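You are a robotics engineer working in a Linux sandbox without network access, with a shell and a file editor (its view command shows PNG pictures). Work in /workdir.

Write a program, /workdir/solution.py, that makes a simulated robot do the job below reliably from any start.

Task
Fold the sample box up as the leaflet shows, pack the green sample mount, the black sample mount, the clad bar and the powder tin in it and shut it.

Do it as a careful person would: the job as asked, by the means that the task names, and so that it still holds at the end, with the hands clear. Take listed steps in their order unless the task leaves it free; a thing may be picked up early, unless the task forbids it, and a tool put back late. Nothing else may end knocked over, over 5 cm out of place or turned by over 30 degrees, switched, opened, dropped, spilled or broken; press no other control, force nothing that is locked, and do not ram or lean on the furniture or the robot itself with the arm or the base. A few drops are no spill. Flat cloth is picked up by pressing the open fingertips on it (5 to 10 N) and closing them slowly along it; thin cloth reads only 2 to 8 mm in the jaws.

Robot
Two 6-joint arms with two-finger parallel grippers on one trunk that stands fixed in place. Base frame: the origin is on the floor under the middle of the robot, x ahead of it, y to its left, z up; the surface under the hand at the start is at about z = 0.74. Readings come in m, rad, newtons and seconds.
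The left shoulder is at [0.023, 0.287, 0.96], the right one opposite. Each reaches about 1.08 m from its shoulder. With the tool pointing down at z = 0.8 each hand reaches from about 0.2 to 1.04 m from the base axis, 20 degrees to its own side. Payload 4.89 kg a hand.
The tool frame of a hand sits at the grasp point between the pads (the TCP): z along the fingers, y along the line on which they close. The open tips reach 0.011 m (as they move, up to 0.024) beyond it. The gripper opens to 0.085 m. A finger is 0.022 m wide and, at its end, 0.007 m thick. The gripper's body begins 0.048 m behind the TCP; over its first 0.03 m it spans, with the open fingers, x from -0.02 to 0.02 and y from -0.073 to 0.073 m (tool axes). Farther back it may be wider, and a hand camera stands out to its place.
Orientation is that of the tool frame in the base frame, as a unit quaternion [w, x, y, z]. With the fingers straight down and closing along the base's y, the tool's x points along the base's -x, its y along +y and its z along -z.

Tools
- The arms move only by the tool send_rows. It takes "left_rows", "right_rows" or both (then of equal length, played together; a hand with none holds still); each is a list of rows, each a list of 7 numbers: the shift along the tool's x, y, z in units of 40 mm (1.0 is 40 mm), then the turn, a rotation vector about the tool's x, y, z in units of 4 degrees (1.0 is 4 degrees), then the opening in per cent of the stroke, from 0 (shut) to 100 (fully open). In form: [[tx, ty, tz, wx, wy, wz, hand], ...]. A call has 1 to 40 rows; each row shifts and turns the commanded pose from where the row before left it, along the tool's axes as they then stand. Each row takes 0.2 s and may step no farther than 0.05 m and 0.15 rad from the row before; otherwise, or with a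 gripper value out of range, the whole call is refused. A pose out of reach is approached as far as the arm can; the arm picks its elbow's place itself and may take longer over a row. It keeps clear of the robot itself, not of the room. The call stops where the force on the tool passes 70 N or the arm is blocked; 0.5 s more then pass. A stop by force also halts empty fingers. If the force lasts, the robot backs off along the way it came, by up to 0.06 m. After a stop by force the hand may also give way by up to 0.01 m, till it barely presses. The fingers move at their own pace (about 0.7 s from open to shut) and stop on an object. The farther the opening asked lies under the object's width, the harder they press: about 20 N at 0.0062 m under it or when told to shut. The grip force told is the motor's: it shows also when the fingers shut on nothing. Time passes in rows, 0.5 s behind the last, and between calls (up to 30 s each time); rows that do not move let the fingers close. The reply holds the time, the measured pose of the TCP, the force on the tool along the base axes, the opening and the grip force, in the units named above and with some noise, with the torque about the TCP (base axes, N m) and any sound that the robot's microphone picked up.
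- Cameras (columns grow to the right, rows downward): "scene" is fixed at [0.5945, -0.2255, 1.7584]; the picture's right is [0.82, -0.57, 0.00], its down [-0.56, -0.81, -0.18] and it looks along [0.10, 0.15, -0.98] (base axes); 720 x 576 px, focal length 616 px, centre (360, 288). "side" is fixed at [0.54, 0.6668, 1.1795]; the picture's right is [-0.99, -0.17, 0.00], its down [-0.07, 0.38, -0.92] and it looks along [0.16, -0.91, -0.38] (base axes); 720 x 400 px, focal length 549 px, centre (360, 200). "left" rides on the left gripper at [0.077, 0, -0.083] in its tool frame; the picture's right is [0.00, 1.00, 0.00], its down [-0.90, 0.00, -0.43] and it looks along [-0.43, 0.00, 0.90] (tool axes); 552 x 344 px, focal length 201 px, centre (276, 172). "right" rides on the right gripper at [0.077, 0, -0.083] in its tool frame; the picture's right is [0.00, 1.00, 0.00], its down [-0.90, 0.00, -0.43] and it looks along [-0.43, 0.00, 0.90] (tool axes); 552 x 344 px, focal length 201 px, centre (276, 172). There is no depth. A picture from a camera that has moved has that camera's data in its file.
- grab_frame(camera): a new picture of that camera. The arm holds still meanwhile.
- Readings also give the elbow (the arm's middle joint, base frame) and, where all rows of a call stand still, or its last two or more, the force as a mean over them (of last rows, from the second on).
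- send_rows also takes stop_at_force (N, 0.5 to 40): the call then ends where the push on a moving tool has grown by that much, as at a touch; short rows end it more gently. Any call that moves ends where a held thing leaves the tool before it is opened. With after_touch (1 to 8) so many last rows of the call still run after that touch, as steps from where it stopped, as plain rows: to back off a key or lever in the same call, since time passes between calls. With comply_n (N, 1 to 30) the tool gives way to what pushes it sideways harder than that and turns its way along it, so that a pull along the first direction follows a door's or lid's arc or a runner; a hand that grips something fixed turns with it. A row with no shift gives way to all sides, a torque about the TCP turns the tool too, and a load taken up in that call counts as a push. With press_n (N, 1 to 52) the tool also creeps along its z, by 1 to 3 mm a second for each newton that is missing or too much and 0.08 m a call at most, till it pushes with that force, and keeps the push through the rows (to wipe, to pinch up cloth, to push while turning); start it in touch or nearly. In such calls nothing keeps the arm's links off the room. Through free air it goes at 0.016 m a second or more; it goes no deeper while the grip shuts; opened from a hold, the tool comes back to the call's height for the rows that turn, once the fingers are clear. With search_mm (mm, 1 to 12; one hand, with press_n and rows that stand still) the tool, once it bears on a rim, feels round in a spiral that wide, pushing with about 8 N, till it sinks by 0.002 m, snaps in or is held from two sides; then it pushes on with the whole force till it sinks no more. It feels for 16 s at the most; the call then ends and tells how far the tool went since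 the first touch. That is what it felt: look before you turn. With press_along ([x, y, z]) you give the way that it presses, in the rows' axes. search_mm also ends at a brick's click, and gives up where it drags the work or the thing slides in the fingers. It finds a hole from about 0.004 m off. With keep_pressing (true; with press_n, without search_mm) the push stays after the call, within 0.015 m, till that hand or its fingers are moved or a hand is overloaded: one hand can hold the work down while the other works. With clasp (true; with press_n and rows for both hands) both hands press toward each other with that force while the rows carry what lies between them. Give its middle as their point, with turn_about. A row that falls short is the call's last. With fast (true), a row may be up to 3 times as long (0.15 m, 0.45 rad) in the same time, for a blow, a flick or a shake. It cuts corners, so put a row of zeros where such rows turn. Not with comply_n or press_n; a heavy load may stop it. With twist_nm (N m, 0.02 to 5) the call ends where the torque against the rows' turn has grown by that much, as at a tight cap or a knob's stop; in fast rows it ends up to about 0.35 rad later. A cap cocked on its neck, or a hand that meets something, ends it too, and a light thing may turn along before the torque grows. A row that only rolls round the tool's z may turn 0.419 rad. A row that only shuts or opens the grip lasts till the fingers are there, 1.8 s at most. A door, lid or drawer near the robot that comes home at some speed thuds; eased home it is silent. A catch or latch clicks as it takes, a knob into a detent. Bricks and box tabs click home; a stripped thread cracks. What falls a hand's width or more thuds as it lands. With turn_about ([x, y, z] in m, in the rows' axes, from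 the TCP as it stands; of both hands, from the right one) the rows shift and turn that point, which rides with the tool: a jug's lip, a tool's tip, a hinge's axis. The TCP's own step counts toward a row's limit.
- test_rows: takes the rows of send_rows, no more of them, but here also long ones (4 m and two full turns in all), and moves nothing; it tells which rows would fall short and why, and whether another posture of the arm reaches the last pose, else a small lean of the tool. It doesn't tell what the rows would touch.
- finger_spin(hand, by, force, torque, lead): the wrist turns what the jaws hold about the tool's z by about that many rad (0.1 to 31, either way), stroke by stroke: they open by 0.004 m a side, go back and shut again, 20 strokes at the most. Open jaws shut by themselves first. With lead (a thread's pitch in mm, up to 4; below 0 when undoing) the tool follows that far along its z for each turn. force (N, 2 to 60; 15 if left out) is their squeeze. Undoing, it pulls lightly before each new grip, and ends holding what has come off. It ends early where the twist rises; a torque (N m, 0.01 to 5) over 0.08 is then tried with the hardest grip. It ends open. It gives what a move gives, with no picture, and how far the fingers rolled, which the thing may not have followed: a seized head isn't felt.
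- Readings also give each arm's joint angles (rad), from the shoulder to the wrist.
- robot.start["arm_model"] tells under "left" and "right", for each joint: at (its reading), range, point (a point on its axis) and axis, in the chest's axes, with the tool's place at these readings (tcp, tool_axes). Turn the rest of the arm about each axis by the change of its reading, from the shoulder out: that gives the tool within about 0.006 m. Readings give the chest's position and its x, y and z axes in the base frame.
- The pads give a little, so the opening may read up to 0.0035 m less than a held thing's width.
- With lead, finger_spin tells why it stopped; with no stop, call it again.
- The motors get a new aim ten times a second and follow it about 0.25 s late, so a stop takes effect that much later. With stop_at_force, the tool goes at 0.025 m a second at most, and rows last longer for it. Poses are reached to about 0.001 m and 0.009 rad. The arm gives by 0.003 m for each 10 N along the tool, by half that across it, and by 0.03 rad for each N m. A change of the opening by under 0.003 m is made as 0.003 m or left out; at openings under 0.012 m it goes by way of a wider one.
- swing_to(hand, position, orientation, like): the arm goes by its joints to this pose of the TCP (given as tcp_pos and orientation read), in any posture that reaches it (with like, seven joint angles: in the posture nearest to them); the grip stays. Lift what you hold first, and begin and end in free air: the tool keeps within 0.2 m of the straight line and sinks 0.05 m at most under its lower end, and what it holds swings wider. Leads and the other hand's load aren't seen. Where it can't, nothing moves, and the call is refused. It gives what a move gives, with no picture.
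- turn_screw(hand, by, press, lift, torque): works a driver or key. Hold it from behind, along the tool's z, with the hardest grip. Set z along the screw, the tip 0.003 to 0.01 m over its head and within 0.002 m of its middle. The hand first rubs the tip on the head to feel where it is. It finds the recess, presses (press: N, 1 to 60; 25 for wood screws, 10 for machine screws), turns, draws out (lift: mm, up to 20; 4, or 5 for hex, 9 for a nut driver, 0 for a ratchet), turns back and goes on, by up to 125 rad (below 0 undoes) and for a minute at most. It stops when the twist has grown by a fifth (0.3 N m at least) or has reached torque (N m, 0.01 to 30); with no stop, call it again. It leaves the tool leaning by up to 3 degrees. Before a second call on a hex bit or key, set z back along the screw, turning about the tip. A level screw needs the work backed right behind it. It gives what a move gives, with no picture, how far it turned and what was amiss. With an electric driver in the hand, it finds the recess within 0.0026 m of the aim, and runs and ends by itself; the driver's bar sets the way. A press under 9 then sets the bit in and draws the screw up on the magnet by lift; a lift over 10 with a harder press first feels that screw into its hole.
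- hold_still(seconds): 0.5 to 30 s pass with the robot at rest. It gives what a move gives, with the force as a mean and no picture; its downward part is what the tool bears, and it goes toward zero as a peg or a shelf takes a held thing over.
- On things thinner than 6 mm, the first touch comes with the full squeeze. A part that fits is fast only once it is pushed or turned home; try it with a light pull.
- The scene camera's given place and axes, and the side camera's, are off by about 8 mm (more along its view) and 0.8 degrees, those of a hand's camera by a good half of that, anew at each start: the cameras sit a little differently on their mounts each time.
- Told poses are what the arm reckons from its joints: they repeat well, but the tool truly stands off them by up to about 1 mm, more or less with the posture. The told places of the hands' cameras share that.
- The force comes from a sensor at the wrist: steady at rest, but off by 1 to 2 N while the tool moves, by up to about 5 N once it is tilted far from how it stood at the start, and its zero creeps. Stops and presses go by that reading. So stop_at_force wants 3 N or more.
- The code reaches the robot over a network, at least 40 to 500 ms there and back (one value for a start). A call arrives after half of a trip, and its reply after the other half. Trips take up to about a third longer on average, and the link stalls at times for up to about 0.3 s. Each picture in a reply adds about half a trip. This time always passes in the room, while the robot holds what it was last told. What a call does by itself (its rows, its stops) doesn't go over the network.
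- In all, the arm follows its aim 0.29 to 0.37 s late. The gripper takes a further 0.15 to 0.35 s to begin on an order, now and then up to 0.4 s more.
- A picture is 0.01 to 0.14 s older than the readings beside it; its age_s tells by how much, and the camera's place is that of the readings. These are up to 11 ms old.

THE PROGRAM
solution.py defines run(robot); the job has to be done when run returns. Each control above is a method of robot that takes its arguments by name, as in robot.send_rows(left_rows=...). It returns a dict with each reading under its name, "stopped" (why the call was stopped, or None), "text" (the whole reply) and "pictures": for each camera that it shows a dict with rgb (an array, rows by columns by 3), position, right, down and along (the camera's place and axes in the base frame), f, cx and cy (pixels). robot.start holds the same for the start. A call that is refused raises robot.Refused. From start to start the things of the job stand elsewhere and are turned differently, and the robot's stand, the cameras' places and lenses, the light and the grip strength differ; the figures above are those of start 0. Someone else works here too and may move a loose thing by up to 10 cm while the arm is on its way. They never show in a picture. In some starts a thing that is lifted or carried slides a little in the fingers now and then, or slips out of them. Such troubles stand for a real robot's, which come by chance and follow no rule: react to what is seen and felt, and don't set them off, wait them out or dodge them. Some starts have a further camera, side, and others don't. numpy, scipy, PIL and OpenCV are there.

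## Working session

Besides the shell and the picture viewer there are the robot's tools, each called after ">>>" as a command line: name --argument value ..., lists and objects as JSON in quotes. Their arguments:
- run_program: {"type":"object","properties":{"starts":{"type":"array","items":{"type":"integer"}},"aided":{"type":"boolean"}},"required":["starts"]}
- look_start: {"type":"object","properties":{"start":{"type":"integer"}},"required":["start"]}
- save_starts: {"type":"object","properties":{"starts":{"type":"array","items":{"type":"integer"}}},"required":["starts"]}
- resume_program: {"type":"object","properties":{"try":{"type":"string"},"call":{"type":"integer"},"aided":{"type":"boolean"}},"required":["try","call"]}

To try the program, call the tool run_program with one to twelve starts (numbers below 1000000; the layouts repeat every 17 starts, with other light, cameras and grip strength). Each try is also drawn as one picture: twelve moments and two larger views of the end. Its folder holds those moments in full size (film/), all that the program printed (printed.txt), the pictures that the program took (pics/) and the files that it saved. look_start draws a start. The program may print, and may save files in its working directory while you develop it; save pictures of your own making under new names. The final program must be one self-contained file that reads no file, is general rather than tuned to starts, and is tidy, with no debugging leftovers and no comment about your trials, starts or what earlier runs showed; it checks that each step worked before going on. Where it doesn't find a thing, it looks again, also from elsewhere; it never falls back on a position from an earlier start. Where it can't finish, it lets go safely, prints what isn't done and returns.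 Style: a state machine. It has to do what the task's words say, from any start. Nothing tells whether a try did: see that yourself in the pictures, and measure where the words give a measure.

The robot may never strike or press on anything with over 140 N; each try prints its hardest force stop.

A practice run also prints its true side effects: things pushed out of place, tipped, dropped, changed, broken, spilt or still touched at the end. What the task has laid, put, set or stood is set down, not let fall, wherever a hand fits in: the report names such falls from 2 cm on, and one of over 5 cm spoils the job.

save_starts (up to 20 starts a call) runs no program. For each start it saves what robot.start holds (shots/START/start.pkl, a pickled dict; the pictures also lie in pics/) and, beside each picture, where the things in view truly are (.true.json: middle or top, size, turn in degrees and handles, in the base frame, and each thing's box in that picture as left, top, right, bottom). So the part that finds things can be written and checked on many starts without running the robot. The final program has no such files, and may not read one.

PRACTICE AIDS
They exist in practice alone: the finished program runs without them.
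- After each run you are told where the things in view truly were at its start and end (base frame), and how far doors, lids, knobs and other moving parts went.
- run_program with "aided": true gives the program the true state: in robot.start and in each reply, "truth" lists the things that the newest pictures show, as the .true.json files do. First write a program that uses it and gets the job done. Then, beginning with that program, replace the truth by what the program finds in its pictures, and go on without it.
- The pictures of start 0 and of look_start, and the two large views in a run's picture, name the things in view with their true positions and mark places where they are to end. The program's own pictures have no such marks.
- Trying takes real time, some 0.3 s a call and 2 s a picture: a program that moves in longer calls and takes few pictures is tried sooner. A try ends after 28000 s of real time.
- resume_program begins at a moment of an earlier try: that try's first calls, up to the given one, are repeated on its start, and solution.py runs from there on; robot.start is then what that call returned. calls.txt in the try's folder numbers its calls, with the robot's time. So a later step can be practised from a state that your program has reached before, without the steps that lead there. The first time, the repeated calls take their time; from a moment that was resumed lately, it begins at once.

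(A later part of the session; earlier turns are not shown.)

```bash
cd /workdir && cat src/30_vision*
```

```text
# ---------------------------------------------------------------- pictures

class View:
    """A picture with its camera. `error` is how the camera sits off its told place and axes."""

    def __init__(self, camera, picture, error, blockers=()):
        self.camera = camera
        self.rgb = np.asarray(picture["rgb"], np.float32)
        self.focal = picture["f"]
        self.centre = vec(picture["cx"], picture["cy"]) - 0.5
        self.told_eye = from_base(picture["position"])
        self.told_axes = Rotation.from_matrix(
            np.stack([picture["right"], picture["down"], picture["along"]], 1)).as_matrix()
        self.correct(error)
        self.covered = self.cover(blockers)
        self.wood = self.wood_colour()
        self.shades = (self.rgb / self.wood @ [[-0.5, 0.5, -0.3], [-0.5, 0.5, -0.3], [1, -1, 0]]).astype(np.float32)

    def wood_colour(self):
        colours = cv2.GaussianBlur(self.rgb, (0, 0), 1.0)[::3, ::3].reshape(-1, 3) + 1
        red, green, blue = colours.T
        warmth = np.log(red / blue)
        likely = (warmth > 0.15) & (warmth < 1.3) & (green > 0.6 * red) & (green < 1.1 * red) & (red > 50)
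        likely &= green ** 2 < 1.35 * red * blue
        if likely.sum() < 100:
            return vec(170, 130, 90)
        return np.median(colours[likely & (warmth > np.percentile(warmth[likely], 90) - 0.2)], 0)

    def cover(self, balls):
        """1 where one of the robot's balls is in the picture."""
        rows, columns = np.mgrid[:self.rgb.shape[0]:4, :self.rgb.shape[1]:4] + 1.5
        rays = unit(self.rays(np.stack([columns, rows], -1)))
        covered = np.zeros(rows.shape, np.float32)
        for *middle, radius in balls:
            offset = middle - self.eye
            if offset @ offset > radius ** 2:
                covered[rays @ offset > np.sqrt(offset @ offset - radius ** 2)] = 1
        return cv2.resize(covered, self.rgb.shape[1::-1])

    def rays(self, pixels):
        flat = (pixels - self.centre) / self.focal
        return np.concatenate([flat, np.ones_like(flat[..., :1])], -1) @ self.axes.T

    def correct(self, error):
        self.eye = self.told_eye + self.told_axes @ error[:3]
        self.axes = self.told_axes @ Rotation.from_rotvec(np.radians(error[3:6])).as_matrix()

    def pixels(self, points):
        local = (points - self.eye) @ self.axes
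        return self.centre + self.focal * local[..., :2] / np.maximum(local[..., 2:], 1.0)

    def shows(self, points, margin=3):
        """Which points lie in the picture and are not behind the robot."""
        pixels = self.pixels(points)
        seen = ((pixels > margin) & (pixels < vec(*self.rgb.shape[1::-1]) - 1 - margin)).all(-1)
        return seen & (self.sample(self.covered, pixels) < 0.5)

    @staticmethod
    def sample(image, pixels):
        count = pixels.size // 2
        grid = np.zeros((count // 1024 + 1, 1024, 2), np.float32)
        grid.reshape(-1, 2)[:count] = pixels.reshape(-1, 2)
        values = cv2.remap(image, grid, None, cv2.INTER_LINEAR, borderMode=cv2.BORDER_REPLICATE)
        return values.reshape(-1, *image.shape[2:])[:count].reshape(pixels.shape[:-1] + image.shape[2:])

    def at(self, image, points):
        return self.sample(image, self.pixels(points))

    @cached_property
    def colours(self):
        """How much each pixel is of each colour, from 0 to 1, judged against the wood."""
        soft = cv2.GaussianBlur(self.rgb, (0, 0), 0.7)
        red, green, blue = np.log((soft + 3) / (self.wood + 3)).astype(np.float32).transpose(2, 0, 1)
        cool = ramp(blue - red, 0.1, 0.3)
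        dark = 1 - ramp(np.exp(green), 0.36, 0.54)
        found = {"blue": ramp(blue - red, 0.55, 0.8) * ramp(blue - green, 0.32, 0.46),
                 "green": ramp(2 * green - red - blue, -0.03, 0.06) * ramp(green - red, 0.17, 0.25),
                 "yellow": ramp(green - blue, 0.25, 0.45) * ramp(red - blue, 0.25, 0.45)}
        found["grey"] = np.maximum(cool, dark) * (1 - found["blue"]) * (1 - found["green"])
        found["wood"] = (1 - ramp(np.abs(blue - red), 0.15, 0.35)) * (1 - found["green"]) * (1 - dark)
        found["light"] = np.exp(green)
        return found

    def drops(self, kinds, pixels, normals, offsets):
        """How steeply each kind of shade falls at these offsets along the normals."""
        along = normals[:, ::-1] * (1, -1)
        line = pixels[:, None] + normals[:, None] * offsets[None, :, None]
        falls = sum(self.sample(self.shades, line - 0.9 * normals[:, None] + s * along[:, None])
                    - self.sample(self.shades, line + 0.9 * normals[:, None] + s * along[:, None])
                    for s in (-1.2, 0, 1.2)) / 3
        return falls[np.arange(len(kinds)), :, kinds]


WHITE_ENDS, WHITE_BEGINS, DARK_ENDS = range(3)
Edges = namedtuple("Edges", "view index face kind pixel normal")


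def expected_edges(view, place, folds):
    """The edges that the card's rims should make in the view. A cut shows as a dark band."""
    middles, axes = folded_rims(place, folds)
    sight = view.eye - middles
    distance = np.linalg.norm(sight, axis=1)
    facing = np.einsum("ni,ni->n", axes[:, :, 2], sight) / distance
    along, out = (np.einsum("nij,nj->ni", axes, way) for way in (RIM_ALONG, RIM_OUT))
    band = RIM_CUT & (CARD * np.einsum("ni,ni->n", out, sight) / distance ** 2 * view.focal > 1.6)
    own = whiteness(np.sign(facing) * axes[:, 2, 2])
    parts = []
    for face in (np.sign(facing) * CARD / 2, -np.sign(facing) * CARD / 2):
        points = middles + axes[:, :, 2] * face[:, None]
        pixels = view.pixels(points)
        tangents = view.pixels(points + along) - pixels + 1e-9
        normals = unit(tangents)[:, ::-1] * (1, -1) * np.maximum(view.focal / distance, 1)[:, None]
        outward = out - axes[:, :, 2] * (np.sign(facing) * band)[:, None] * 5
        normals *= np.sign(np.einsum("ni,ni->n", normals, view.pixels(points + outward / 5) - pixels))[:, None]
        beyond = card_between(place, folds, view.eye, view.eye + view.rays(pixels + 2.5 * normals) * 3000.0)
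        if not parts:
            step = own - np.where(band | RIM_SLOT, 0, beyond)
            kind = np.where(step > 0, WHITE_ENDS, WHITE_BEGINS)
            keep = (np.abs(facing) > 0.12) & ((step > 0.45) | (step < -0.45) & RIM_CUT)
        else:
            kind = np.where(beyond > 0.6, WHITE_BEGINS, DARK_ENDS)
            keep = band & (middles[:, 2] > 10)
        keep &= view.shows(points) & (np.linalg.norm(tangents, axis=1) * distance > 0.35 * view.focal)
        keep[keep] = card_between(place, folds, view.eye, (points + (points - middles + out) / 5)[keep]) == 0
        parts.append([np.flatnonzero(keep), face[keep], kind[keep], pixels[keep], normals[keep]])
    return Edges(view, *map(np.concatenate, zip(*parts)))


def find_edges(expected, reach):
    """Of the expected edges those that the picture shows nearby, each where it is."""
    view, index, face, kind, pixels, normals = expected
    offsets = np.arange(-reach - 0.5, reach + 0.6, 0.5)
    drop = view.drops(kind, pixels, normals, offsets)
    best = 1 + np.argmax((drop * (1 - 0.4 * (offsets / reach) ** 2))[:, 1:-1], 1)
    a, b, c = (drop[np.arange(len(best)), best + k] for k in (-1, 0, 1))
    shift = offsets[best] + 0.25 * np.clip((c - a) / np.maximum(2 * b - a - c, 1e-6), -2, 2)
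    found = pixels + normals * shift[:, None]
    return Edges(view, *(values[b > 0.08] for values in (index, face, kind, found, normals)))


def edge_misses(edges, place, folds):
    """By how many pixels (close up: mm) the modelled rims miss the edges found."""
    points, axes = folded_rims(place, folds)
    return np.concatenate([
        np.einsum("ni,ni->n", e.normal / (e.normal ** 2).sum(1)[:, None], e.pixel - e.view.pixels(
            points[e.index] + axes[e.index, :, 2] * e.face[:, None])) for e in edges])


def settle(misses, values, prior, spread, scale, robust=True):
    """Robust least squares under a Gaussian prior: the values, and how well each is known."""
    for _ in range(4):
        base = misses(values)
        slopes = np.stack([(misses(values + 0.02 * e) - base) / 0.02 for e in np.eye(len(values))], 1)
        weights = 1 / (1 + robust * (base / scale) ** 2) ** 2 / scale ** 2
        normal = (slopes.T * weights) @ slopes + np.diag(1 / spread ** 2)
        values = values - np.linalg.solve(
            normal, (slopes.T * weights) @ base + (values - prior) / spread ** 2)
    return values, np.sqrt(np.diag(np.linalg.inv(normal)))


Fit = namedtuple("Fit", "place folds match doubt")


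def fit_box(views, place, folds, loose=(), reaches=(8, 4, 2.5)):
    """Fits the box's place and its loose folds to the views. `match` is the share of rim found."""
    def unpack(values):
        return Place(*values[:3]), {**folds, **dict(zip(loose, values[3:]))}

    values = prior = vec(*place, *[folds[name] for name in loose])
    spread = vec(30, 30, 10, *[4.0] * len(loose))
    for reach in reaches:
        expected = [expected_edges(view, *unpack(values)) for view in views]
        edges = [find_edges(e, reach) for e in expected]
        values, doubt = settle(lambda v: edge_misses(edges, *unpack(v)), values, prior, spread,
                               reach / 3)
    hits = np.abs(edge_misses(edges, *unpack(values))) < 1.3
    return Fit(*unpack(values), hits.sum() / max(60, sum(len(e.index) for e in expected)), doubt[:3].max())


def calibrate(views, places):
    """From views of the flat blank: its place, how each camera sits off, and the worst match.

    The blank is first found in each view by itself. The cameras' errors are then what makes
    these findings agree, given that the arms tell their poses a little off, too.
    """
    cameras = sorted({view.camera for view in views})
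    spreads = {camera: vec(8, 8, 16, 0.8, 0.8, 0.8) if camera == "scene" else vec(3, 3, 5, 0.5, 0.5, 0.5)
               for camera in cameras}
    seen_from, matches = [], []
    for view, place in zip(views, places):
        def misses(error):
            view.correct(error)
            return edge_misses([edges], place, FLAT)

        error = np.zeros(6)
        for reach in (12, 8, 5, 2.5):
            view.correct(error)
            expected = expected_edges(view, place, FLAT)
            edges = find_edges(expected, reach)
            error, _ = settle(misses, error, np.zeros(6), 3 * spreads[view.camera], reach / 3)
        matches.append((np.abs(misses(error)) < 1.0).sum() / max(60, len(expected.index)))
        seen_from.append((place.from_table(view.eye), place.axes.T @ view.axes))

    def disagreement(values):
        out = []
        for view, (eye, axes) in zip(views, seen_from):
            view.correct(values[3:].reshape(-1, 6)[cameras.index(view.camera)])
            box = Place(*values[:3])
            tilt = view.axes @ (box.axes @ axes).T
            shift = box.origin - view.eye + tilt @ box.axes @ eye
            out += [shift / 0.6, np.degrees(Rotation.from_matrix(tilt).as_rotvec()) / 0.2]
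        return np.concatenate(out)

    prior = vec(*places[0], *np.zeros(6 * len(cameras)))
    spread = np.concatenate([(30, 30, 10)] + [spreads[camera] for camera in cameras])
    values, _ = settle(disagreement, prior, prior, spread, 1.0, robust=False)
    sound = min(matches) > 0.6 and np.abs(disagreement(values)).max() < 4 \
        and np.abs((values - prior) / spread).max() < 4.5
    return Place(*values[:3]), dict(zip(cameras, values[3:].reshape(-1, 6))), sound


def table_grid(step, z, x=(250, 1300), y=(-800, 500)):
    xs, ys = np.arange(*x, step, dtype=float), np.arange(*y, step, dtype=float)
    return np.stack(np.broadcast_arrays(xs[:, None], ys[None], z), -1)


def spots_round(middle, reach, step):
    return table_grid(step, 0, *[(c - reach, c + reach + step / 2) for c in middle[:2]]).reshape(-1, 3)


def folded_outlines(place, folds):
    return [PANELS[name].outline @ axes.T + shift
            for name, (axes, shift) in panel_frames(place, folds).items()]


def fill(shape, outlines):
    mask = np.zeros(shape, np.uint8)
    for outline in outlines:
        cv2.fillPoly(mask, [np.round(outline * 8).astype(np.int32)], 1, shift=3)
    return mask


def search_box(view, folds, near=None, within=150, yaws=None):
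    """Looks for the box's white shape on the table, all over or near a known place."""
    step, half = 4.0, 330.0
    if near is None:
        grid = table_grid(step, CARD, (300 - half, 1100 + half), (-650 - half, 350 + half))
    else:
        grid = table_grid(step, CARD, *[(c - within - half, c + within + half) for c in near[:2]])
    white = (2 * view.at(view.colours["grey"] * ramp(view.colours["light"], 0.5, 0.8), grid) - 1) \
        * view.shows(grid)
    best, found = 0.3, None
    for yaw in np.arange(0, 360, 3.0) if yaws is None else yaws:
        place = Place(*(near or (0, 0))[:2], yaw)
        outlines = [view.eye + (o - view.eye) * ((view.eye[2] - CARD) / (view.eye[2] - o[:, 2:]))
                    for o in folded_outlines(place, folds)]
        shape = fill((int(2 * half / step),) * 2, [((o - place.origin + half) / step)[:, 1::-1] for o in outlines])
        ring = np.ones((7, 7), np.uint8)
        inner, outer = shape - cv2.erode(shape, ring), cv2.dilate(shape, ring) - shape
        pattern = inner / inner.sum() / 3 + shape / shape.sum() / 6 - outer / outer.sum() / 2
        scores = cv2.matchTemplate(white.astype(np.float32), pattern.astype(np.float32), cv2.TM_CCORR)
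        if scores.max() > best:
            best = scores.max()
            x, y, _ = grid[np.unravel_index(scores.argmax(), scores.shape)] + half
            found = Place(x, y, wrap(yaw))
    return found


def scan_fold(views, place, folds, name):
    """The angle of one fold at which the modelled rims meet the most edges and miss the fewest."""
    def score(angle):
        total, trial = 0.0, {**folds, name: angle}
        for view in views:
            expected = expected_edges(view, place, trial)
            misses = edge_misses([find_edges(expected, 3)], place, trial)
            total += (1 - ramp(np.abs(misses), 1, 3)).sum() - 0.4 * len(expected.index)
        return total - 0.02 * abs(angle - folds[name])

    step = 3 if name in ("back wall", "lid") else 5
    low, high = -45 if name.endswith("ear") else -2, 105 if name == "flap" else 96
    return float(max(np.arange(low + (folds[name] - low) % step, high, step), key=score))


def best(fits):
    return max(fits, key=lambda fit: fit.match)


def fit_folds(views, place, folds, loose):
    """Fits the box with its loose folds where a scan finds them or, if that is clearly better, as given."""
    given, scanned = fit_box(views, place, folds, loose), dict(folds)
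    if given.match > 0.5:
        place = given.place
    for name in loose:
        scanned[name] = scan_fold(views, place, scanned, name)
    found = fit_box(views, place, scanned, loose) if loose else given
    return given if given.match > found.match + 0.02 else found


# ---------------------------------------------------------------- the table

class Area:
    """A part of the table top, which tells how far points are from it."""

    STEP = 3.0
    GRID = table_grid(STEP, 0, (250, 1300), (-900, 500))

    def __init__(self, mask):
        self.distances = self.STEP * cv2.distanceTransform(1 - mask.astype(np.uint8), cv2.DIST_L2, 5)

    @classmethod
    def within(cls, outlines):
        return cls(fill(cls.GRID.shape[:2], [((o - cls.GRID[0, 0]) / cls.STEP)[:, 1::-1] for o in outlines]))

    def distance(self, points):
        return View.sample(self.distances, ((points - self.GRID[0, 0]) / self.STEP)[..., 1::-1])


def opened(mask, width):
    return cv2.morphologyEx(mask.astype(np.uint8), cv2.MORPH_OPEN, np.ones((width, width), np.uint8)) > 0


Table = namedtuple("Table", "front wall line")


def find_table(view, box):
    """How far the wood reaches to the front and to the wall, and the yellow line left of the box."""
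    grid = Area.GRID
    seen = view.shows(grid)
    wood = opened((view.at(view.colours["wood"], grid) > 0.5) & seen, 9)
    rows, columns = np.flatnonzero(wood.sum(1) > 25), np.flatnonzero(wood.sum(0) > 25)
    if not len(rows) or not len(columns):
        return None
    yellow = (view.at(view.colours["yellow"], grid) > 0.5) & seen & (grid[..., 1] > box.y)
    line = np.flatnonzero(yellow[rows[0]:rows[0] + 130].sum(0) > 20)
    return Table(grid[rows[0], 0, 0], grid[0, columns[0], 1], grid[0, line[0], 1] if len(line) else np.inf)


def find_clutter(view, table, box, folds, items):
    """Where things that are no part of the job stand, or hide the table."""
    grid = Area.GRID
    ours = [view.pixels(o) for o in folded_outlines(box, folds)]
    ours += [cv2.convexHull(view.pixels(item_points(name, place, 4)).astype(np.float32))[:, 0]
             for name, place in items.items()]
    ours = cv2.dilate(fill(view.rgb.shape[:2], ours), np.ones((5, 5), np.uint8)).astype(np.float32)
    bare = view.at(view.colours["wood"] + ours, grid) > 0.5
    return Area(opened(~bare & view.shows(grid) & (grid[..., 0] > table.front), 8))


# ---------------------------------------------------------------- the things to pack

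class Item(namedtuple("Item", "length width height mirror colour bright_middle slot")):
    """Its size, how high its side mirrors the table, its looks, and its place in the box."""

    @property
    def is_round(self):
        return self.length == self.width


ITEMS = {
    "green sample mount": Item(40, 40, 20, 0, "green", True, (-24, 34)),
    "black sample mount": Item(40, 40, 20, 0, "grey", True, (30, 34)),
    "clad bar": Item(60, 28, 18, 0, "grey", False, (32, -33)),
    "powder tin": Item(47, 47, 24, 16, "blue", True, (-23, -33)),
}


def item_rim(item, yaw):
    """Points round the item's footprint, about its middle, and the outward normals there."""
    if item.is_round:
        normals = np.array([heading(angle) for angle in range(0, 360, 15)])
        return normals * item.width / 2, normals
    rim = [(s * X * item.length / 2 + t * Y * item.width, s * X)
           for s in (1, -1) for t in np.linspace(-0.35, 0.35, 5)]
    rim += [(s * Y * item.width / 2 + t * X * item.length, s * Y)
            for s in (1, -1) for t in np.linspace(-0.42, 0.42, 8)]
    return np.array(rim).transpose(1, 0, 2) @ turn(Z, yaw).T


def item_points(name, place, margin=0.0):
    """Points on the side of an item, at its foot, half way up and at its top."""
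    rim, normals = item_rim(ITEMS[name], place.yaw)
    return np.vstack([place.origin + rim + margin * normals + Z * ITEMS[name].height * t for t in (0, 0.5, 1)])


class ItemFinder:
    """Finds the items in a view: on wood by their colours, and on card, which is grey too, by outline."""

    def __init__(self, view, box, folds):
        self.view, self.box, self.folds, colours = view, box, folds, view.colours
        card = fill(view.rgb.shape[:2], [view.pixels(o) for o in folded_outlines(box, folds)])
        self.card = cv2.dilate(card, np.ones((5, 5), np.uint8)).astype(np.float32)
        self.thing = np.clip(colours["grey"] * (1 - self.card) + colours["green"] + colours["blue"], 0, 1)
        self.light = np.log(colours["light"])
        self.lively = ramp(np.abs(self.light - cv2.blur(self.light, (7, 7))), 0.02, 0.08)

    def shows(self, name, place):
        """Whether the item's top would be in plain sight there."""
        rim, normals = item_rim(ITEMS[name], place.yaw)
        return self.in_sight(place.origin + rim + 4 * normals + Z * ITEMS[name].height).all()

    def in_sight(self, points):
        return self.view.shows(points) & (card_between(self.box, self.folds, self.view.eye, points) == 0)

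    def scores(self, item, middles, yaw):
        """How well the item would fit the picture at each of these places."""
        view = self.view
        rim, normals = item_rim(item, yaw)
        top = middles[:, None] + rim + Z * item.height
        facing = np.einsum("mnk,nk->mn", view.eye - top, normals) > 0
        edge = top - Z * (item.height - item.mirror) * facing[..., None]
        seen = view.shows(edge)
        share = seen / np.maximum(seen.sum(1, keepdims=True), 0.75 * len(rim))
        contrast = sum(view.at(self.thing, edge - gap * normals) - view.at(self.thing, edge + gap * normals)
                       for gap in (2, 4.5)) / 2
        across = np.array([view.at(self.light, edge + gap * normals) for gap in (-3, -1.5, 0, 1.5, 3)])
        steps = ramp(np.abs(across[2:] - across[:-2]), 0.04, 0.13)
        outline = 0.8 * steps.max(0) + 0.2 * steps[1]
        face = middles[:, None] + rim[::2] * 0.45 + Z * item.height
        on_card = (view.at(self.card, edge).mean(1) > 0.2) * ramp(view.at(self.lively, face).mean(1), 0.1, 0.3)
        weakest = np.sort(np.where(seen, contrast, 0.5), 1)[:, :6].mean(1)
        shape = np.maximum(0.75 * (contrast * share).sum(1) + 0.25 * weakest,
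                           on_card * ramp((outline * share).sum(1), 0.55, 1.0))
        own = view.at(view.colours[item.colour], top - 3.5 * normals).mean(1)
        middle = view.at(view.colours["light"], middles[:, None] + rim[::4] / 5 + Z * item.height).mean(1)
        bright = ramp(middle, 0.85, 1.15)
        return np.minimum(own / 0.6, 1) * shape * (0.7 + 0.3 * bright if item.bright_middle else 1 - 0.1 * bright)

    def best(self, item, middles, yaws):
        scores = np.array([self.scores(item, middles, yaw) for yaw in yaws])
        i, j = np.unravel_index(scores.argmax(), scores.shape)
        return middles[j], yaws[i], scores[i, j]

    def locate(self, name, spots):
        """The best place for the item near any of the spots, and its score."""
        item = ITEMS[name]
        middle, yaw, score = self.best(item, spots, [0] if item.is_round else np.arange(0, 180, 10.0))
        for step in (1.5, 0.5):
            middle, yaw, score = self.best(item, spots_round(middle, 3 * step, step),
                                           [0] if item.is_round else yaw + 2 * step * np.arange(-3, 4))
        return Place(middle[0], middle[1], yaw), score

    def near(self, name, place):
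        """Where the item is, if it is about where it was taken to be."""
        found, score = self.locate(name, spots_round(place, 9, 3))
        return found if score > 0.42 else None

    def search(self, names, spots):
        """Those of the items that stand at any of the spots, no two of them in one."""
        view, ring = self.view, np.array([heading(angle) for angle in range(0, 360, 45)])
        spots = spots[self.in_sight(spots + 18 * Z)]
        spots = spots[view.at(self.thing + self.card * self.lively, spots[:, None] + 13 * ring + 20 * Z).mean(1) > 0.35]
        spots = spots[view.at(self.thing, spots[:, None] + 50 * ring + 10 * Z).mean(1) < 0.6]
        found = {}
        while len(spots):
            located = {name: self.locate(name, spots) for name in names if name not in found}
            located = {name: fit for name, fit in located.items() if fit[1] > 0.48}
            if not located:
                break
            name = max(located, key=lambda n: located[n][1] + (ITEMS[n].colour != "grey"))
            found[name] = located[name][0]
            spots = spots[np.linalg.norm(spots - found[name].origin, axis=1) > 30]
        return found
```

```bash
cd /workdir && cat src/40_robot* src/45_plans*
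```

```text
# ---------------------------------------------------------------- the robot

HANDS = ("left", "right")
OTHER = {"left": "right", "right": "left"}
SIDE = {"left": 1, "right": -1}
STROKE = 85.3
BACK_EDGE = (-11, 0, 0)
Pose = namedtuple("Pose", "point axes opening step", defaults=(0.0, 40.0))
TABLE = Place(0, 0, 0)


class Trouble(Exception):
    """A step did not go as it should."""


def tip_length(opening):
    """How far the fingertips reach beyond the TCP."""
    return float(np.sqrt(57.5 ** 2 - (opening / 2 - 5.7) ** 2) - 33)


def down(camera, lean=0.0, toward=None):
    """Tool axes with the fingers down, the camera on this heading and the wrist leaning."""
    x = heading(camera)
    return turn(np.cross(Z, heading(camera if toward is None else toward)), lean) \
        @ np.stack([x, np.cross(-Z, x), -Z], 1)


def tip_pose(place, point, axes, opening=0.0, edge=(0, 0, 0)):
    """The pose that brings the fingertips (or one edge of them) to a point, in a place's axes."""
    axes = place.axes @ axes
    return Pose(place.to_table(point) - axes @ (vec(*edge) + Z * tip_length(opening)), axes, opening)


def raised(pose, by):
    return pose._replace(point=pose.point + Z * by)


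def slow(step, *poses):
    return [pose._replace(step=step) for pose in poses]


def gripper_balls(pose):
    """Balls (x, y, z, radius) that roughly fill the gripper and its camera."""
    tip, half = tip_length(pose.opening), pose.opening / 2
    balls = [(77, 0, -90, 24), (0, 0, -85, 36), (0, 0, -115, 40), (0, 0, -155, 40)]
    for s in (1, -1):
        balls += [(x, s * (half + 3.5), tip - z, 6.5) for x in (5, -5) for z in (6, 15)]
        balls += [(0, s * (half + 5), tip - 28, 13)]
        balls += [(0, s * ((half + 11) * (1 - t) + (46 + half / 5) * t), (tip - 44) * (1 - t) - 62 * t, 18)
                  for t in (0, 0.33, 0.67, 1)]
    balls = np.array(balls)
    return np.c_[pose.point + balls[:, :3] @ pose.axes.T, balls[:, 3]]


class Arm:
    """The kinematics of one arm, to tell what it reaches and where its links then are."""

    JOINTS = [0, 1, 3, 4, 5, 6]

    def __init__(self, start, hand):
        model = start["arm_model"][hand]
        chest = from_base(start["chest position"])
        self.zero, self.limits, points, self.ways = (
            np.array(model[key])[self.JOINTS] for key in ("at", "range", "point", "axis"))
        self.points = chest + 1000 * points
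        self.tool = Pose(chest + 1000 * np.array(model["tcp"]),
                         Rotation.from_matrix(np.array(model["tool_axes"]).T).as_matrix())

    def chain(self, angles):
        """The tool's place and axes at these joint angles, and each joint's place and axis."""
        axes, shift, points, ways = np.eye(3), np.zeros(3), [], []
        for point, way, angle in zip(self.points, self.ways, np.degrees(angles - self.zero)):
            points.append(axes @ point + shift)
            ways.append(axes @ way)
            joint = turn(ways[-1], angle)
            axes, shift = joint @ axes, joint @ (shift - points[-1]) + points[-1]
        return axes @ self.tool.point + shift, axes @ self.tool.axes, np.array(points), np.array(ways)

    def solve(self, pose):
        """Joint angles for the pose with the elbow well bent, or None."""
        angles = self.zero
        for _ in range(30):
            point, axes, points, ways = self.chain(angles)
            miss = np.r_[pose.point - point, 300 * Rotation.from_matrix(pose.axes @ axes.T).as_rotvec()]
            if np.abs(miss).max() < 0.5:
                return angles if angles[2] > 0.3 else None
            slopes = np.vstack([np.cross(ways, point - points).T, 300 * ways.T])
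            change = slopes.T @ np.linalg.solve(slopes @ slopes.T + 10 * np.eye(6), miss)
            angles = np.clip(angles + change / max(1, np.abs(change).max() / 0.4),
                             self.limits[:, 0] + 0.1, self.limits[:, 1] - 0.1)
        return None

    def within_reach(self, pose):
        """The pose, drawn back toward the shoulder as far as it takes to reach it."""
        back = unit((self.points[0] - pose.point) * (1, 1, 0))
        drawn = (pose._replace(point=pose.point + back * by) for by in range(0, 160, 20))
        return next((near for near in drawn if self.solve(near) is not None), pose)

    def balls(self, angles):
        """Balls that roughly fill the links."""
        point, axes, joints, _ = self.chain(angles)
        across, wrist = unit(joints[1] - joints[0]), point - 242 * axes[:, 2]
        links = [(joints[1], joints[2] + 131 * across, 58), (joints[2] + 131 * across, joints[2], 58),
                 (joints[2], joints[3], 44), (joints[3] - 15 * across, joints[4], 42),
                 (joints[4] + 30 * unit(joints[4] - wrist), wrist, 42),
                 (wrist - 25 * axes[:, 2], point - 170 * axes[:, 2], 42)]
        return np.array([(*(a + (b - a) * t), radius) for a, b, radius in links
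                         for t in np.linspace(0, 1, int(np.linalg.norm(b - a) / 35) + 2)])


class Hands:
    """Moves the two hands through poses given in table coordinates."""

    GIVE = vec(0.2, 0.2, 0.4)  # mm per newton along the tool's axes

    def __init__(self, robot):
        self.robot = robot
        self.reply = robot.start
        self.arms = {hand: Arm(robot.start, hand) for hand in HANDS}
        self.aim = {hand: self.measured(hand) for hand in HANDS}
        self.clicks = 0

    def measured(self, hand):
        w, *xyz = self.reply[hand + "_orientation"]
        return Pose(from_base(self.reply[hand + "_tcp_pos"]), Rotation.from_quat([*xyz, w]).as_matrix(),
                    min(self.opening(hand), STROKE))

    def opening(self, hand):
        return max(0.0, 1000 * self.reply[hand + "_opening"])

    def force(self, hand):
        return np.array(self.reply[hand + "_contact_force"])

    def tip(self, hand, edge=(0, 0, 0)):
        pose = self.measured(hand)
        return pose.point + pose.axes @ (vec(*edge) + Z * tip_length(pose.opening))

    def balls(self, hand):
        angles = np.array(self.reply[hand + "_joint angles"])[Arm.JOINTS]
        return np.vstack([self.arms[hand].balls(angles), gripper_balls(self.measured(hand))])

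    def take_aim(self, hand, loaded=True):
        """Reckons the arm's aim anew from where the tool is and what pushes it."""
        point, axes, *_ = self.measured(hand)
        if loaded:
            point = point - axes @ (self.GIVE * (axes.T @ self.force(hand)))
        self.aim[hand] = Pose(point, axes, self.aim[hand].opening)

    def listen(self, reply):
        self.clicks += sum(line.count("click") for line in reply["text"].split("\n") if "heard" in line)
        return reply

    def picture(self, camera):
        return self.listen(self.robot.grab_frame(camera=camera))["pictures"][camera]

    def wait(self, seconds):
        self.reply = self.listen(self.robot.hold_still(seconds=seconds))

    def row_poses(self, ways):
        """Cuts the ways into rows; hands that move together keep step from pose to pose."""
        now, rows = {hand: self.aim[hand] for hand in ways}, []
        for k in range(max(map(len, ways.values()))):
            goal = {hand: way[min(k, len(way) - 1)] for hand, way in ways.items()}
            twist = {h: Rotation.from_matrix(now[h].axes.T @ goal[h].axes).as_rotvec() for h in ways}
            count = int(np.ceil(max(max(np.linalg.norm(goal[h].point - now[h].point) / goal[h].step,
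                                        np.linalg.norm(twist[h]) / 0.13, 1) for h in ways) - 1e-6))
            for t in np.arange(1, count + 1) / count:
                rows.append({h: Pose(now[h].point + t * (goal[h].point - now[h].point),
                                     now[h].axes @ Rotation.from_rotvec(t * twist[h]).as_matrix(),
                                     now[h].opening + t * (goal[h].opening - now[h].opening))
                             for h in ways})
            now = goal
        return rows

    def row(self, hand, pose):
        last, self.aim[hand] = self.aim[hand], pose
        twist = Rotation.from_matrix(last.axes.T @ pose.axes).as_rotvec()
        return [*map(float, last.axes.T @ (pose.point - last.point) / 40),
                *map(float, np.degrees(twist) / 4), float(np.clip(100 * pose.opening / STROKE, 0, 100))]

    def move_both(self, ways, **options):
        """Plays the ways. Tells "touch" or "loss" (of a held thing) if that ended the move."""
        rows = self.row_poses(ways)
        for first in range(0, len(rows), 40):
            steps = {hand + "_rows": [self.row(hand, row[hand]) for row in rows[first:first + 40]] for hand in ways}
            self.reply = self.listen(self.robot.send_rows(**steps, **options))
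            stop = self.reply["stopped"]
            meant = {hand: self.aim[hand].point for hand in ways}
            if stop or "press_n" in options:
                for hand in ways:
                    self.take_aim(hand)
            if stop and "left the tool" in stop:
                return "loss"
            if stop and "changed" in stop and "stop_at_force" in options:
                return "touch"
            if stop:
                raise Trouble(stop)
            for hand in ways:
                if "press_n" not in options and np.linalg.norm(self.measured(hand).point - meant[hand]) > 35:
                    self.take_aim(hand)
                    raise Trouble(f"the {hand} hand fell short")
        return None

    def move(self, hand, *poses, **options):
        return self.move_both({hand: poses}, **options)

    def insist(self, ways):
        """Moves on where the card only slid along open fingers."""
        for _ in range(4):
            if self.move_both(ways) is None:
                return

    def shift(self, hand, by, step=40.0, **options):
        pose = self.aim[hand]
        return self.move(hand, pose._replace(point=pose.point + by, step=step), **options)

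    def feel(self, hand, by, force=4.0):
        """Moves gently until something is touched; tells whether it was."""
        return self.shift(hand, by, 3.0, stop_at_force=force) == "touch"

    def lower(self, **goals):
        """Brings the hands down gently through what should be free air."""
        if self.move_both({hand: slow(5, goal) for hand, goal in goals.items()}, stop_at_force=7):
            raise Trouble("the fingers came down on something")

    def grip(self, hand, opening, rows=4):
        self.insist({hand: [self.aim[hand]._replace(opening=opening)] * rows})

    def press(self, hand, force, shift=(0, 0, 0)):
        """Presses straight down, and keeps pressing until the hand is moved."""
        pose = self.aim[hand]
        self.move(hand, *[pose._replace(point=pose.point + shift)] * 6, press_n=force, keep_pressing=True,
                  press_along=[float(v) for v in pose.axes.T @ -Z])

    def travel_way(self, hand, goal, height):
        """Up, across with the fingertips at least this high, and down to the goal."""
        start, end = (self.arms[hand].within_reach(raised(pose, max(0, height + 6 - gripper_balls(pose)[4:, 2].min())))
                      for pose in (self.aim[hand]._replace(step=40.0), goal._replace(step=40.0)))
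        middle = Pose((start.point + end.point) / 2, down(180), end.opening)
        if Rotation.from_matrix(start.axes.T @ end.axes).magnitude() > 2.0:
            return [start, middle, end, goal]
        return [start, end, end, goal]

    def travel(self, height, **goals):
        self.move_both({hand: self.travel_way(hand, goal, height) for hand, goal in goals.items()})
        for hand in goals:
            if np.linalg.norm(self.measured(hand).point - self.aim[hand].point) > 2.5:
                self.take_aim(hand, loaded=False)
                self.move(hand, goals[hand])


# ---------------------------------------------------------------- planning

PIVOT = vec(30, 0, 0)
WORK_SPACE = np.array([(-200, -165, 0), (325, -165, 0), (325, 165, 0), (-200, 165, 0)], float)
CARRY_HEIGHT = 49.0
Grasp = namedtuple("Grasp", "hand width camera lean")


def stations(table):
    """Where the box is worked on: with its front over the table's edge, and with its lid in reach."""
    x, y = np.clip(600, table.front + 100, table.front + 125), min(-150, table.line - 170)
    return Place(x, y, 5), Place(min(x, 600), y, 5)


def between(start, end, count):
    """Places that take the blank from one place to another, turning it about its pivot."""
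    a, b = start.to_table(PIVOT), end.to_table(PIVOT)
    return [about_pivot(a + t * (b - a), start.yaw + t * wrap(end.yaw - start.yaw))
            for t in np.arange(1, count + 1) / count]


def about_pivot(point, yaw):
    return Place(*(point - turn(Z, yaw) @ PIVOT)[:2], wrap(yaw))


def strokes(start, goal):
    """The places between strokes. A wide turn is made on the spot, with the lid going round the right."""
    twist = (goal.yaw - start.yaw + 150) % 360 - 150
    if abs(twist) <= 45:
        return [goal]
    spot, count = goal.to_table(PIVOT) - 25 * Y, int(np.ceil(abs(twist) / 55))
    there = int(np.linalg.norm(start.to_table(PIVOT) - spot) < 50)
    return [about_pivot(spot, start.yaw + twist * k / count) for k in range(there, count)] + [goal]


def drag_grips(start, goal, table, arms):
    """Where and how each hand presses on the flat blank to drag it.

    A large panel rubs on the table far from the finger and is hard to turn, so the ears come first.
    """
    halfway = between(start, goal, 2)[0].yaw
    axes = {hand: down(90 * s - halfway, 15, 145 * s - halfway) for hand, s in SIDE.items()}
    ears = np.array([(95 * e, 111 * s, 0) for e in (1, -1) for s in (1, -1)], float)
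    paths = np.array([place.to_table(ears) for place in [start] + between(start, goal, 4)])
    ears = [ears[k] for k in np.argsort(paths[..., 1].mean(0)) if paths[:, k, 0].min() > table.front + 45]
    if len(ears) > 1:
        grips = {"left": (ears[-1], axes["left"]), "right": (ears[0], axes["right"])}
        angles = [arms[hand].solve(tip_pose(place, *grips[hand])) for hand in HANDS for place in (start, goal)]
        if all(a is not None and a[2] > 0.7 for a in angles):
            return grips
    return {hand: (PIVOT + heading(90 * s - halfway) * 105, axes[hand]) for hand, s in SIDE.items()}


def room_needed(box, folds, goals, works):
    """The part of the table that the blank sweeps on its way and that the fingers need round it."""
    places = [box]
    for goal in goals:
        places += between(places[-1], goal, 12)
    return Area.within([outline for place in places for outline in folded_outlines(place, folds)]
                       + [place.to_table(WORK_SPACE) for place in works])


def carried(pose, start, end):
    """The pose, moved along with something that goes from one place to another."""
    return pose._replace(point=end.to_table(start.from_table(pose.point)),
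                         axes=end.axes @ start.axes.T @ pose.axes)


def grasp_pose(grasp, place, lift=0.0, spread=0.0):
    """The hand at an item, the lowest edge of its fingertips just over the item's foot."""
    axes = down(grasp.camera, grasp.lean)
    pose = tip_pose(place, Z * (3.5 + 11 * abs(sin(grasp.lean)) + lift), axes, grasp.width)
    return pose._replace(opening=min(grasp.width + spread, STROKE))


def grasps(name, leans):
    """Ways to take an item; the camera's heading counts from the item's own."""
    item = ITEMS[name]
    if item.is_round:
        ways = [(item.width, camera) for camera in range(0, 360, 15)]
    else:
        ways = [(item.width, 0), (item.width, 180), (item.length, 90), (item.length, 270)]
    return [Grasp(hand, width, camera, lean) for hand in HANDS for width, camera in ways for lean in leans]


class Surroundings:
    """What a hand has to keep clear of while it moves one item."""

    def __init__(self, arms, table, clutter, box, folds, others):
        self.arms, self.table, self.clutter = arms, table, clutter
        self.points = np.vstack([folded_rims(box, folds)[0]] + [item_points(*other) for other in others.items()])
        self.standing = self.points[self.points[:, 2] > 5]

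    def table_room(self, spots):
        """How far each spot on the table is from anything, the table's edge included."""
        things = np.linalg.norm(spots[:, None, :2] - self.points[:, :2], axis=2).min(1)
        return np.min([things, self.clutter.distance(spots), spots[:, 0] - self.table.front], 0)

    def hand_room(self, pose):
        """The gripper's least distance from anything. Clutter, its height unknown, counts less higher up."""
        balls = gripper_balls(pose)
        middles, radii = balls[:, :3], balls[:, 3]
        things = np.linalg.norm(middles[:, None] - self.standing, axis=2).min(1)
        clutter = self.clutter.distance(middles) + 0.6 * np.maximum(middles[:, 2] - radii - 25, 0)
        return (np.minimum(things, clutter) - radii).min()

    def arm_fits(self, hand, pose):
        """Whether the arm reaches the pose without winding up its wrist or nearing the wall."""
        angles = self.arms[hand].solve(pose) if abs(wrap(bearing(pose.axes[:, 0]))) > 55 else None
        if angles is None:
            return False
        balls = np.vstack([self.arms[hand].balls(angles), gripper_balls(pose)])
        return (balls[:, 1] - np.minimum(1.6 * balls[:, 3], balls[:, 3] + 15)).min() > self.table.wall

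    def choose(self, options, least=1.0):
        """Of (choice, hand, poses, cost), the roomiest and cheapest choice that the arm can do."""
        rooms = [min(self.hand_room(pose) for pose in poses) for _, _, poses, _ in options]
        for k in np.argsort([cost - min(room, 20) for (*_, cost), room in zip(options, rooms)]):
            choice, hand, poses, _ = options[k]
            if rooms[k] > least and all(self.arm_fits(hand, pose) for pose in poses):
                return choice
        return None


def grasp_cost(grasp, place, box):
    """Upright grasps across the narrow way, by the hand on that side, come first."""
    across = SIDE[grasp.hand] * (place.y - box.y) < -60
    return abs(grasp.lean) / 4 + grasp.width / 10 + 25 * across \
        + abs(wrap(place.yaw + grasp.camera - 180)) / 40
```

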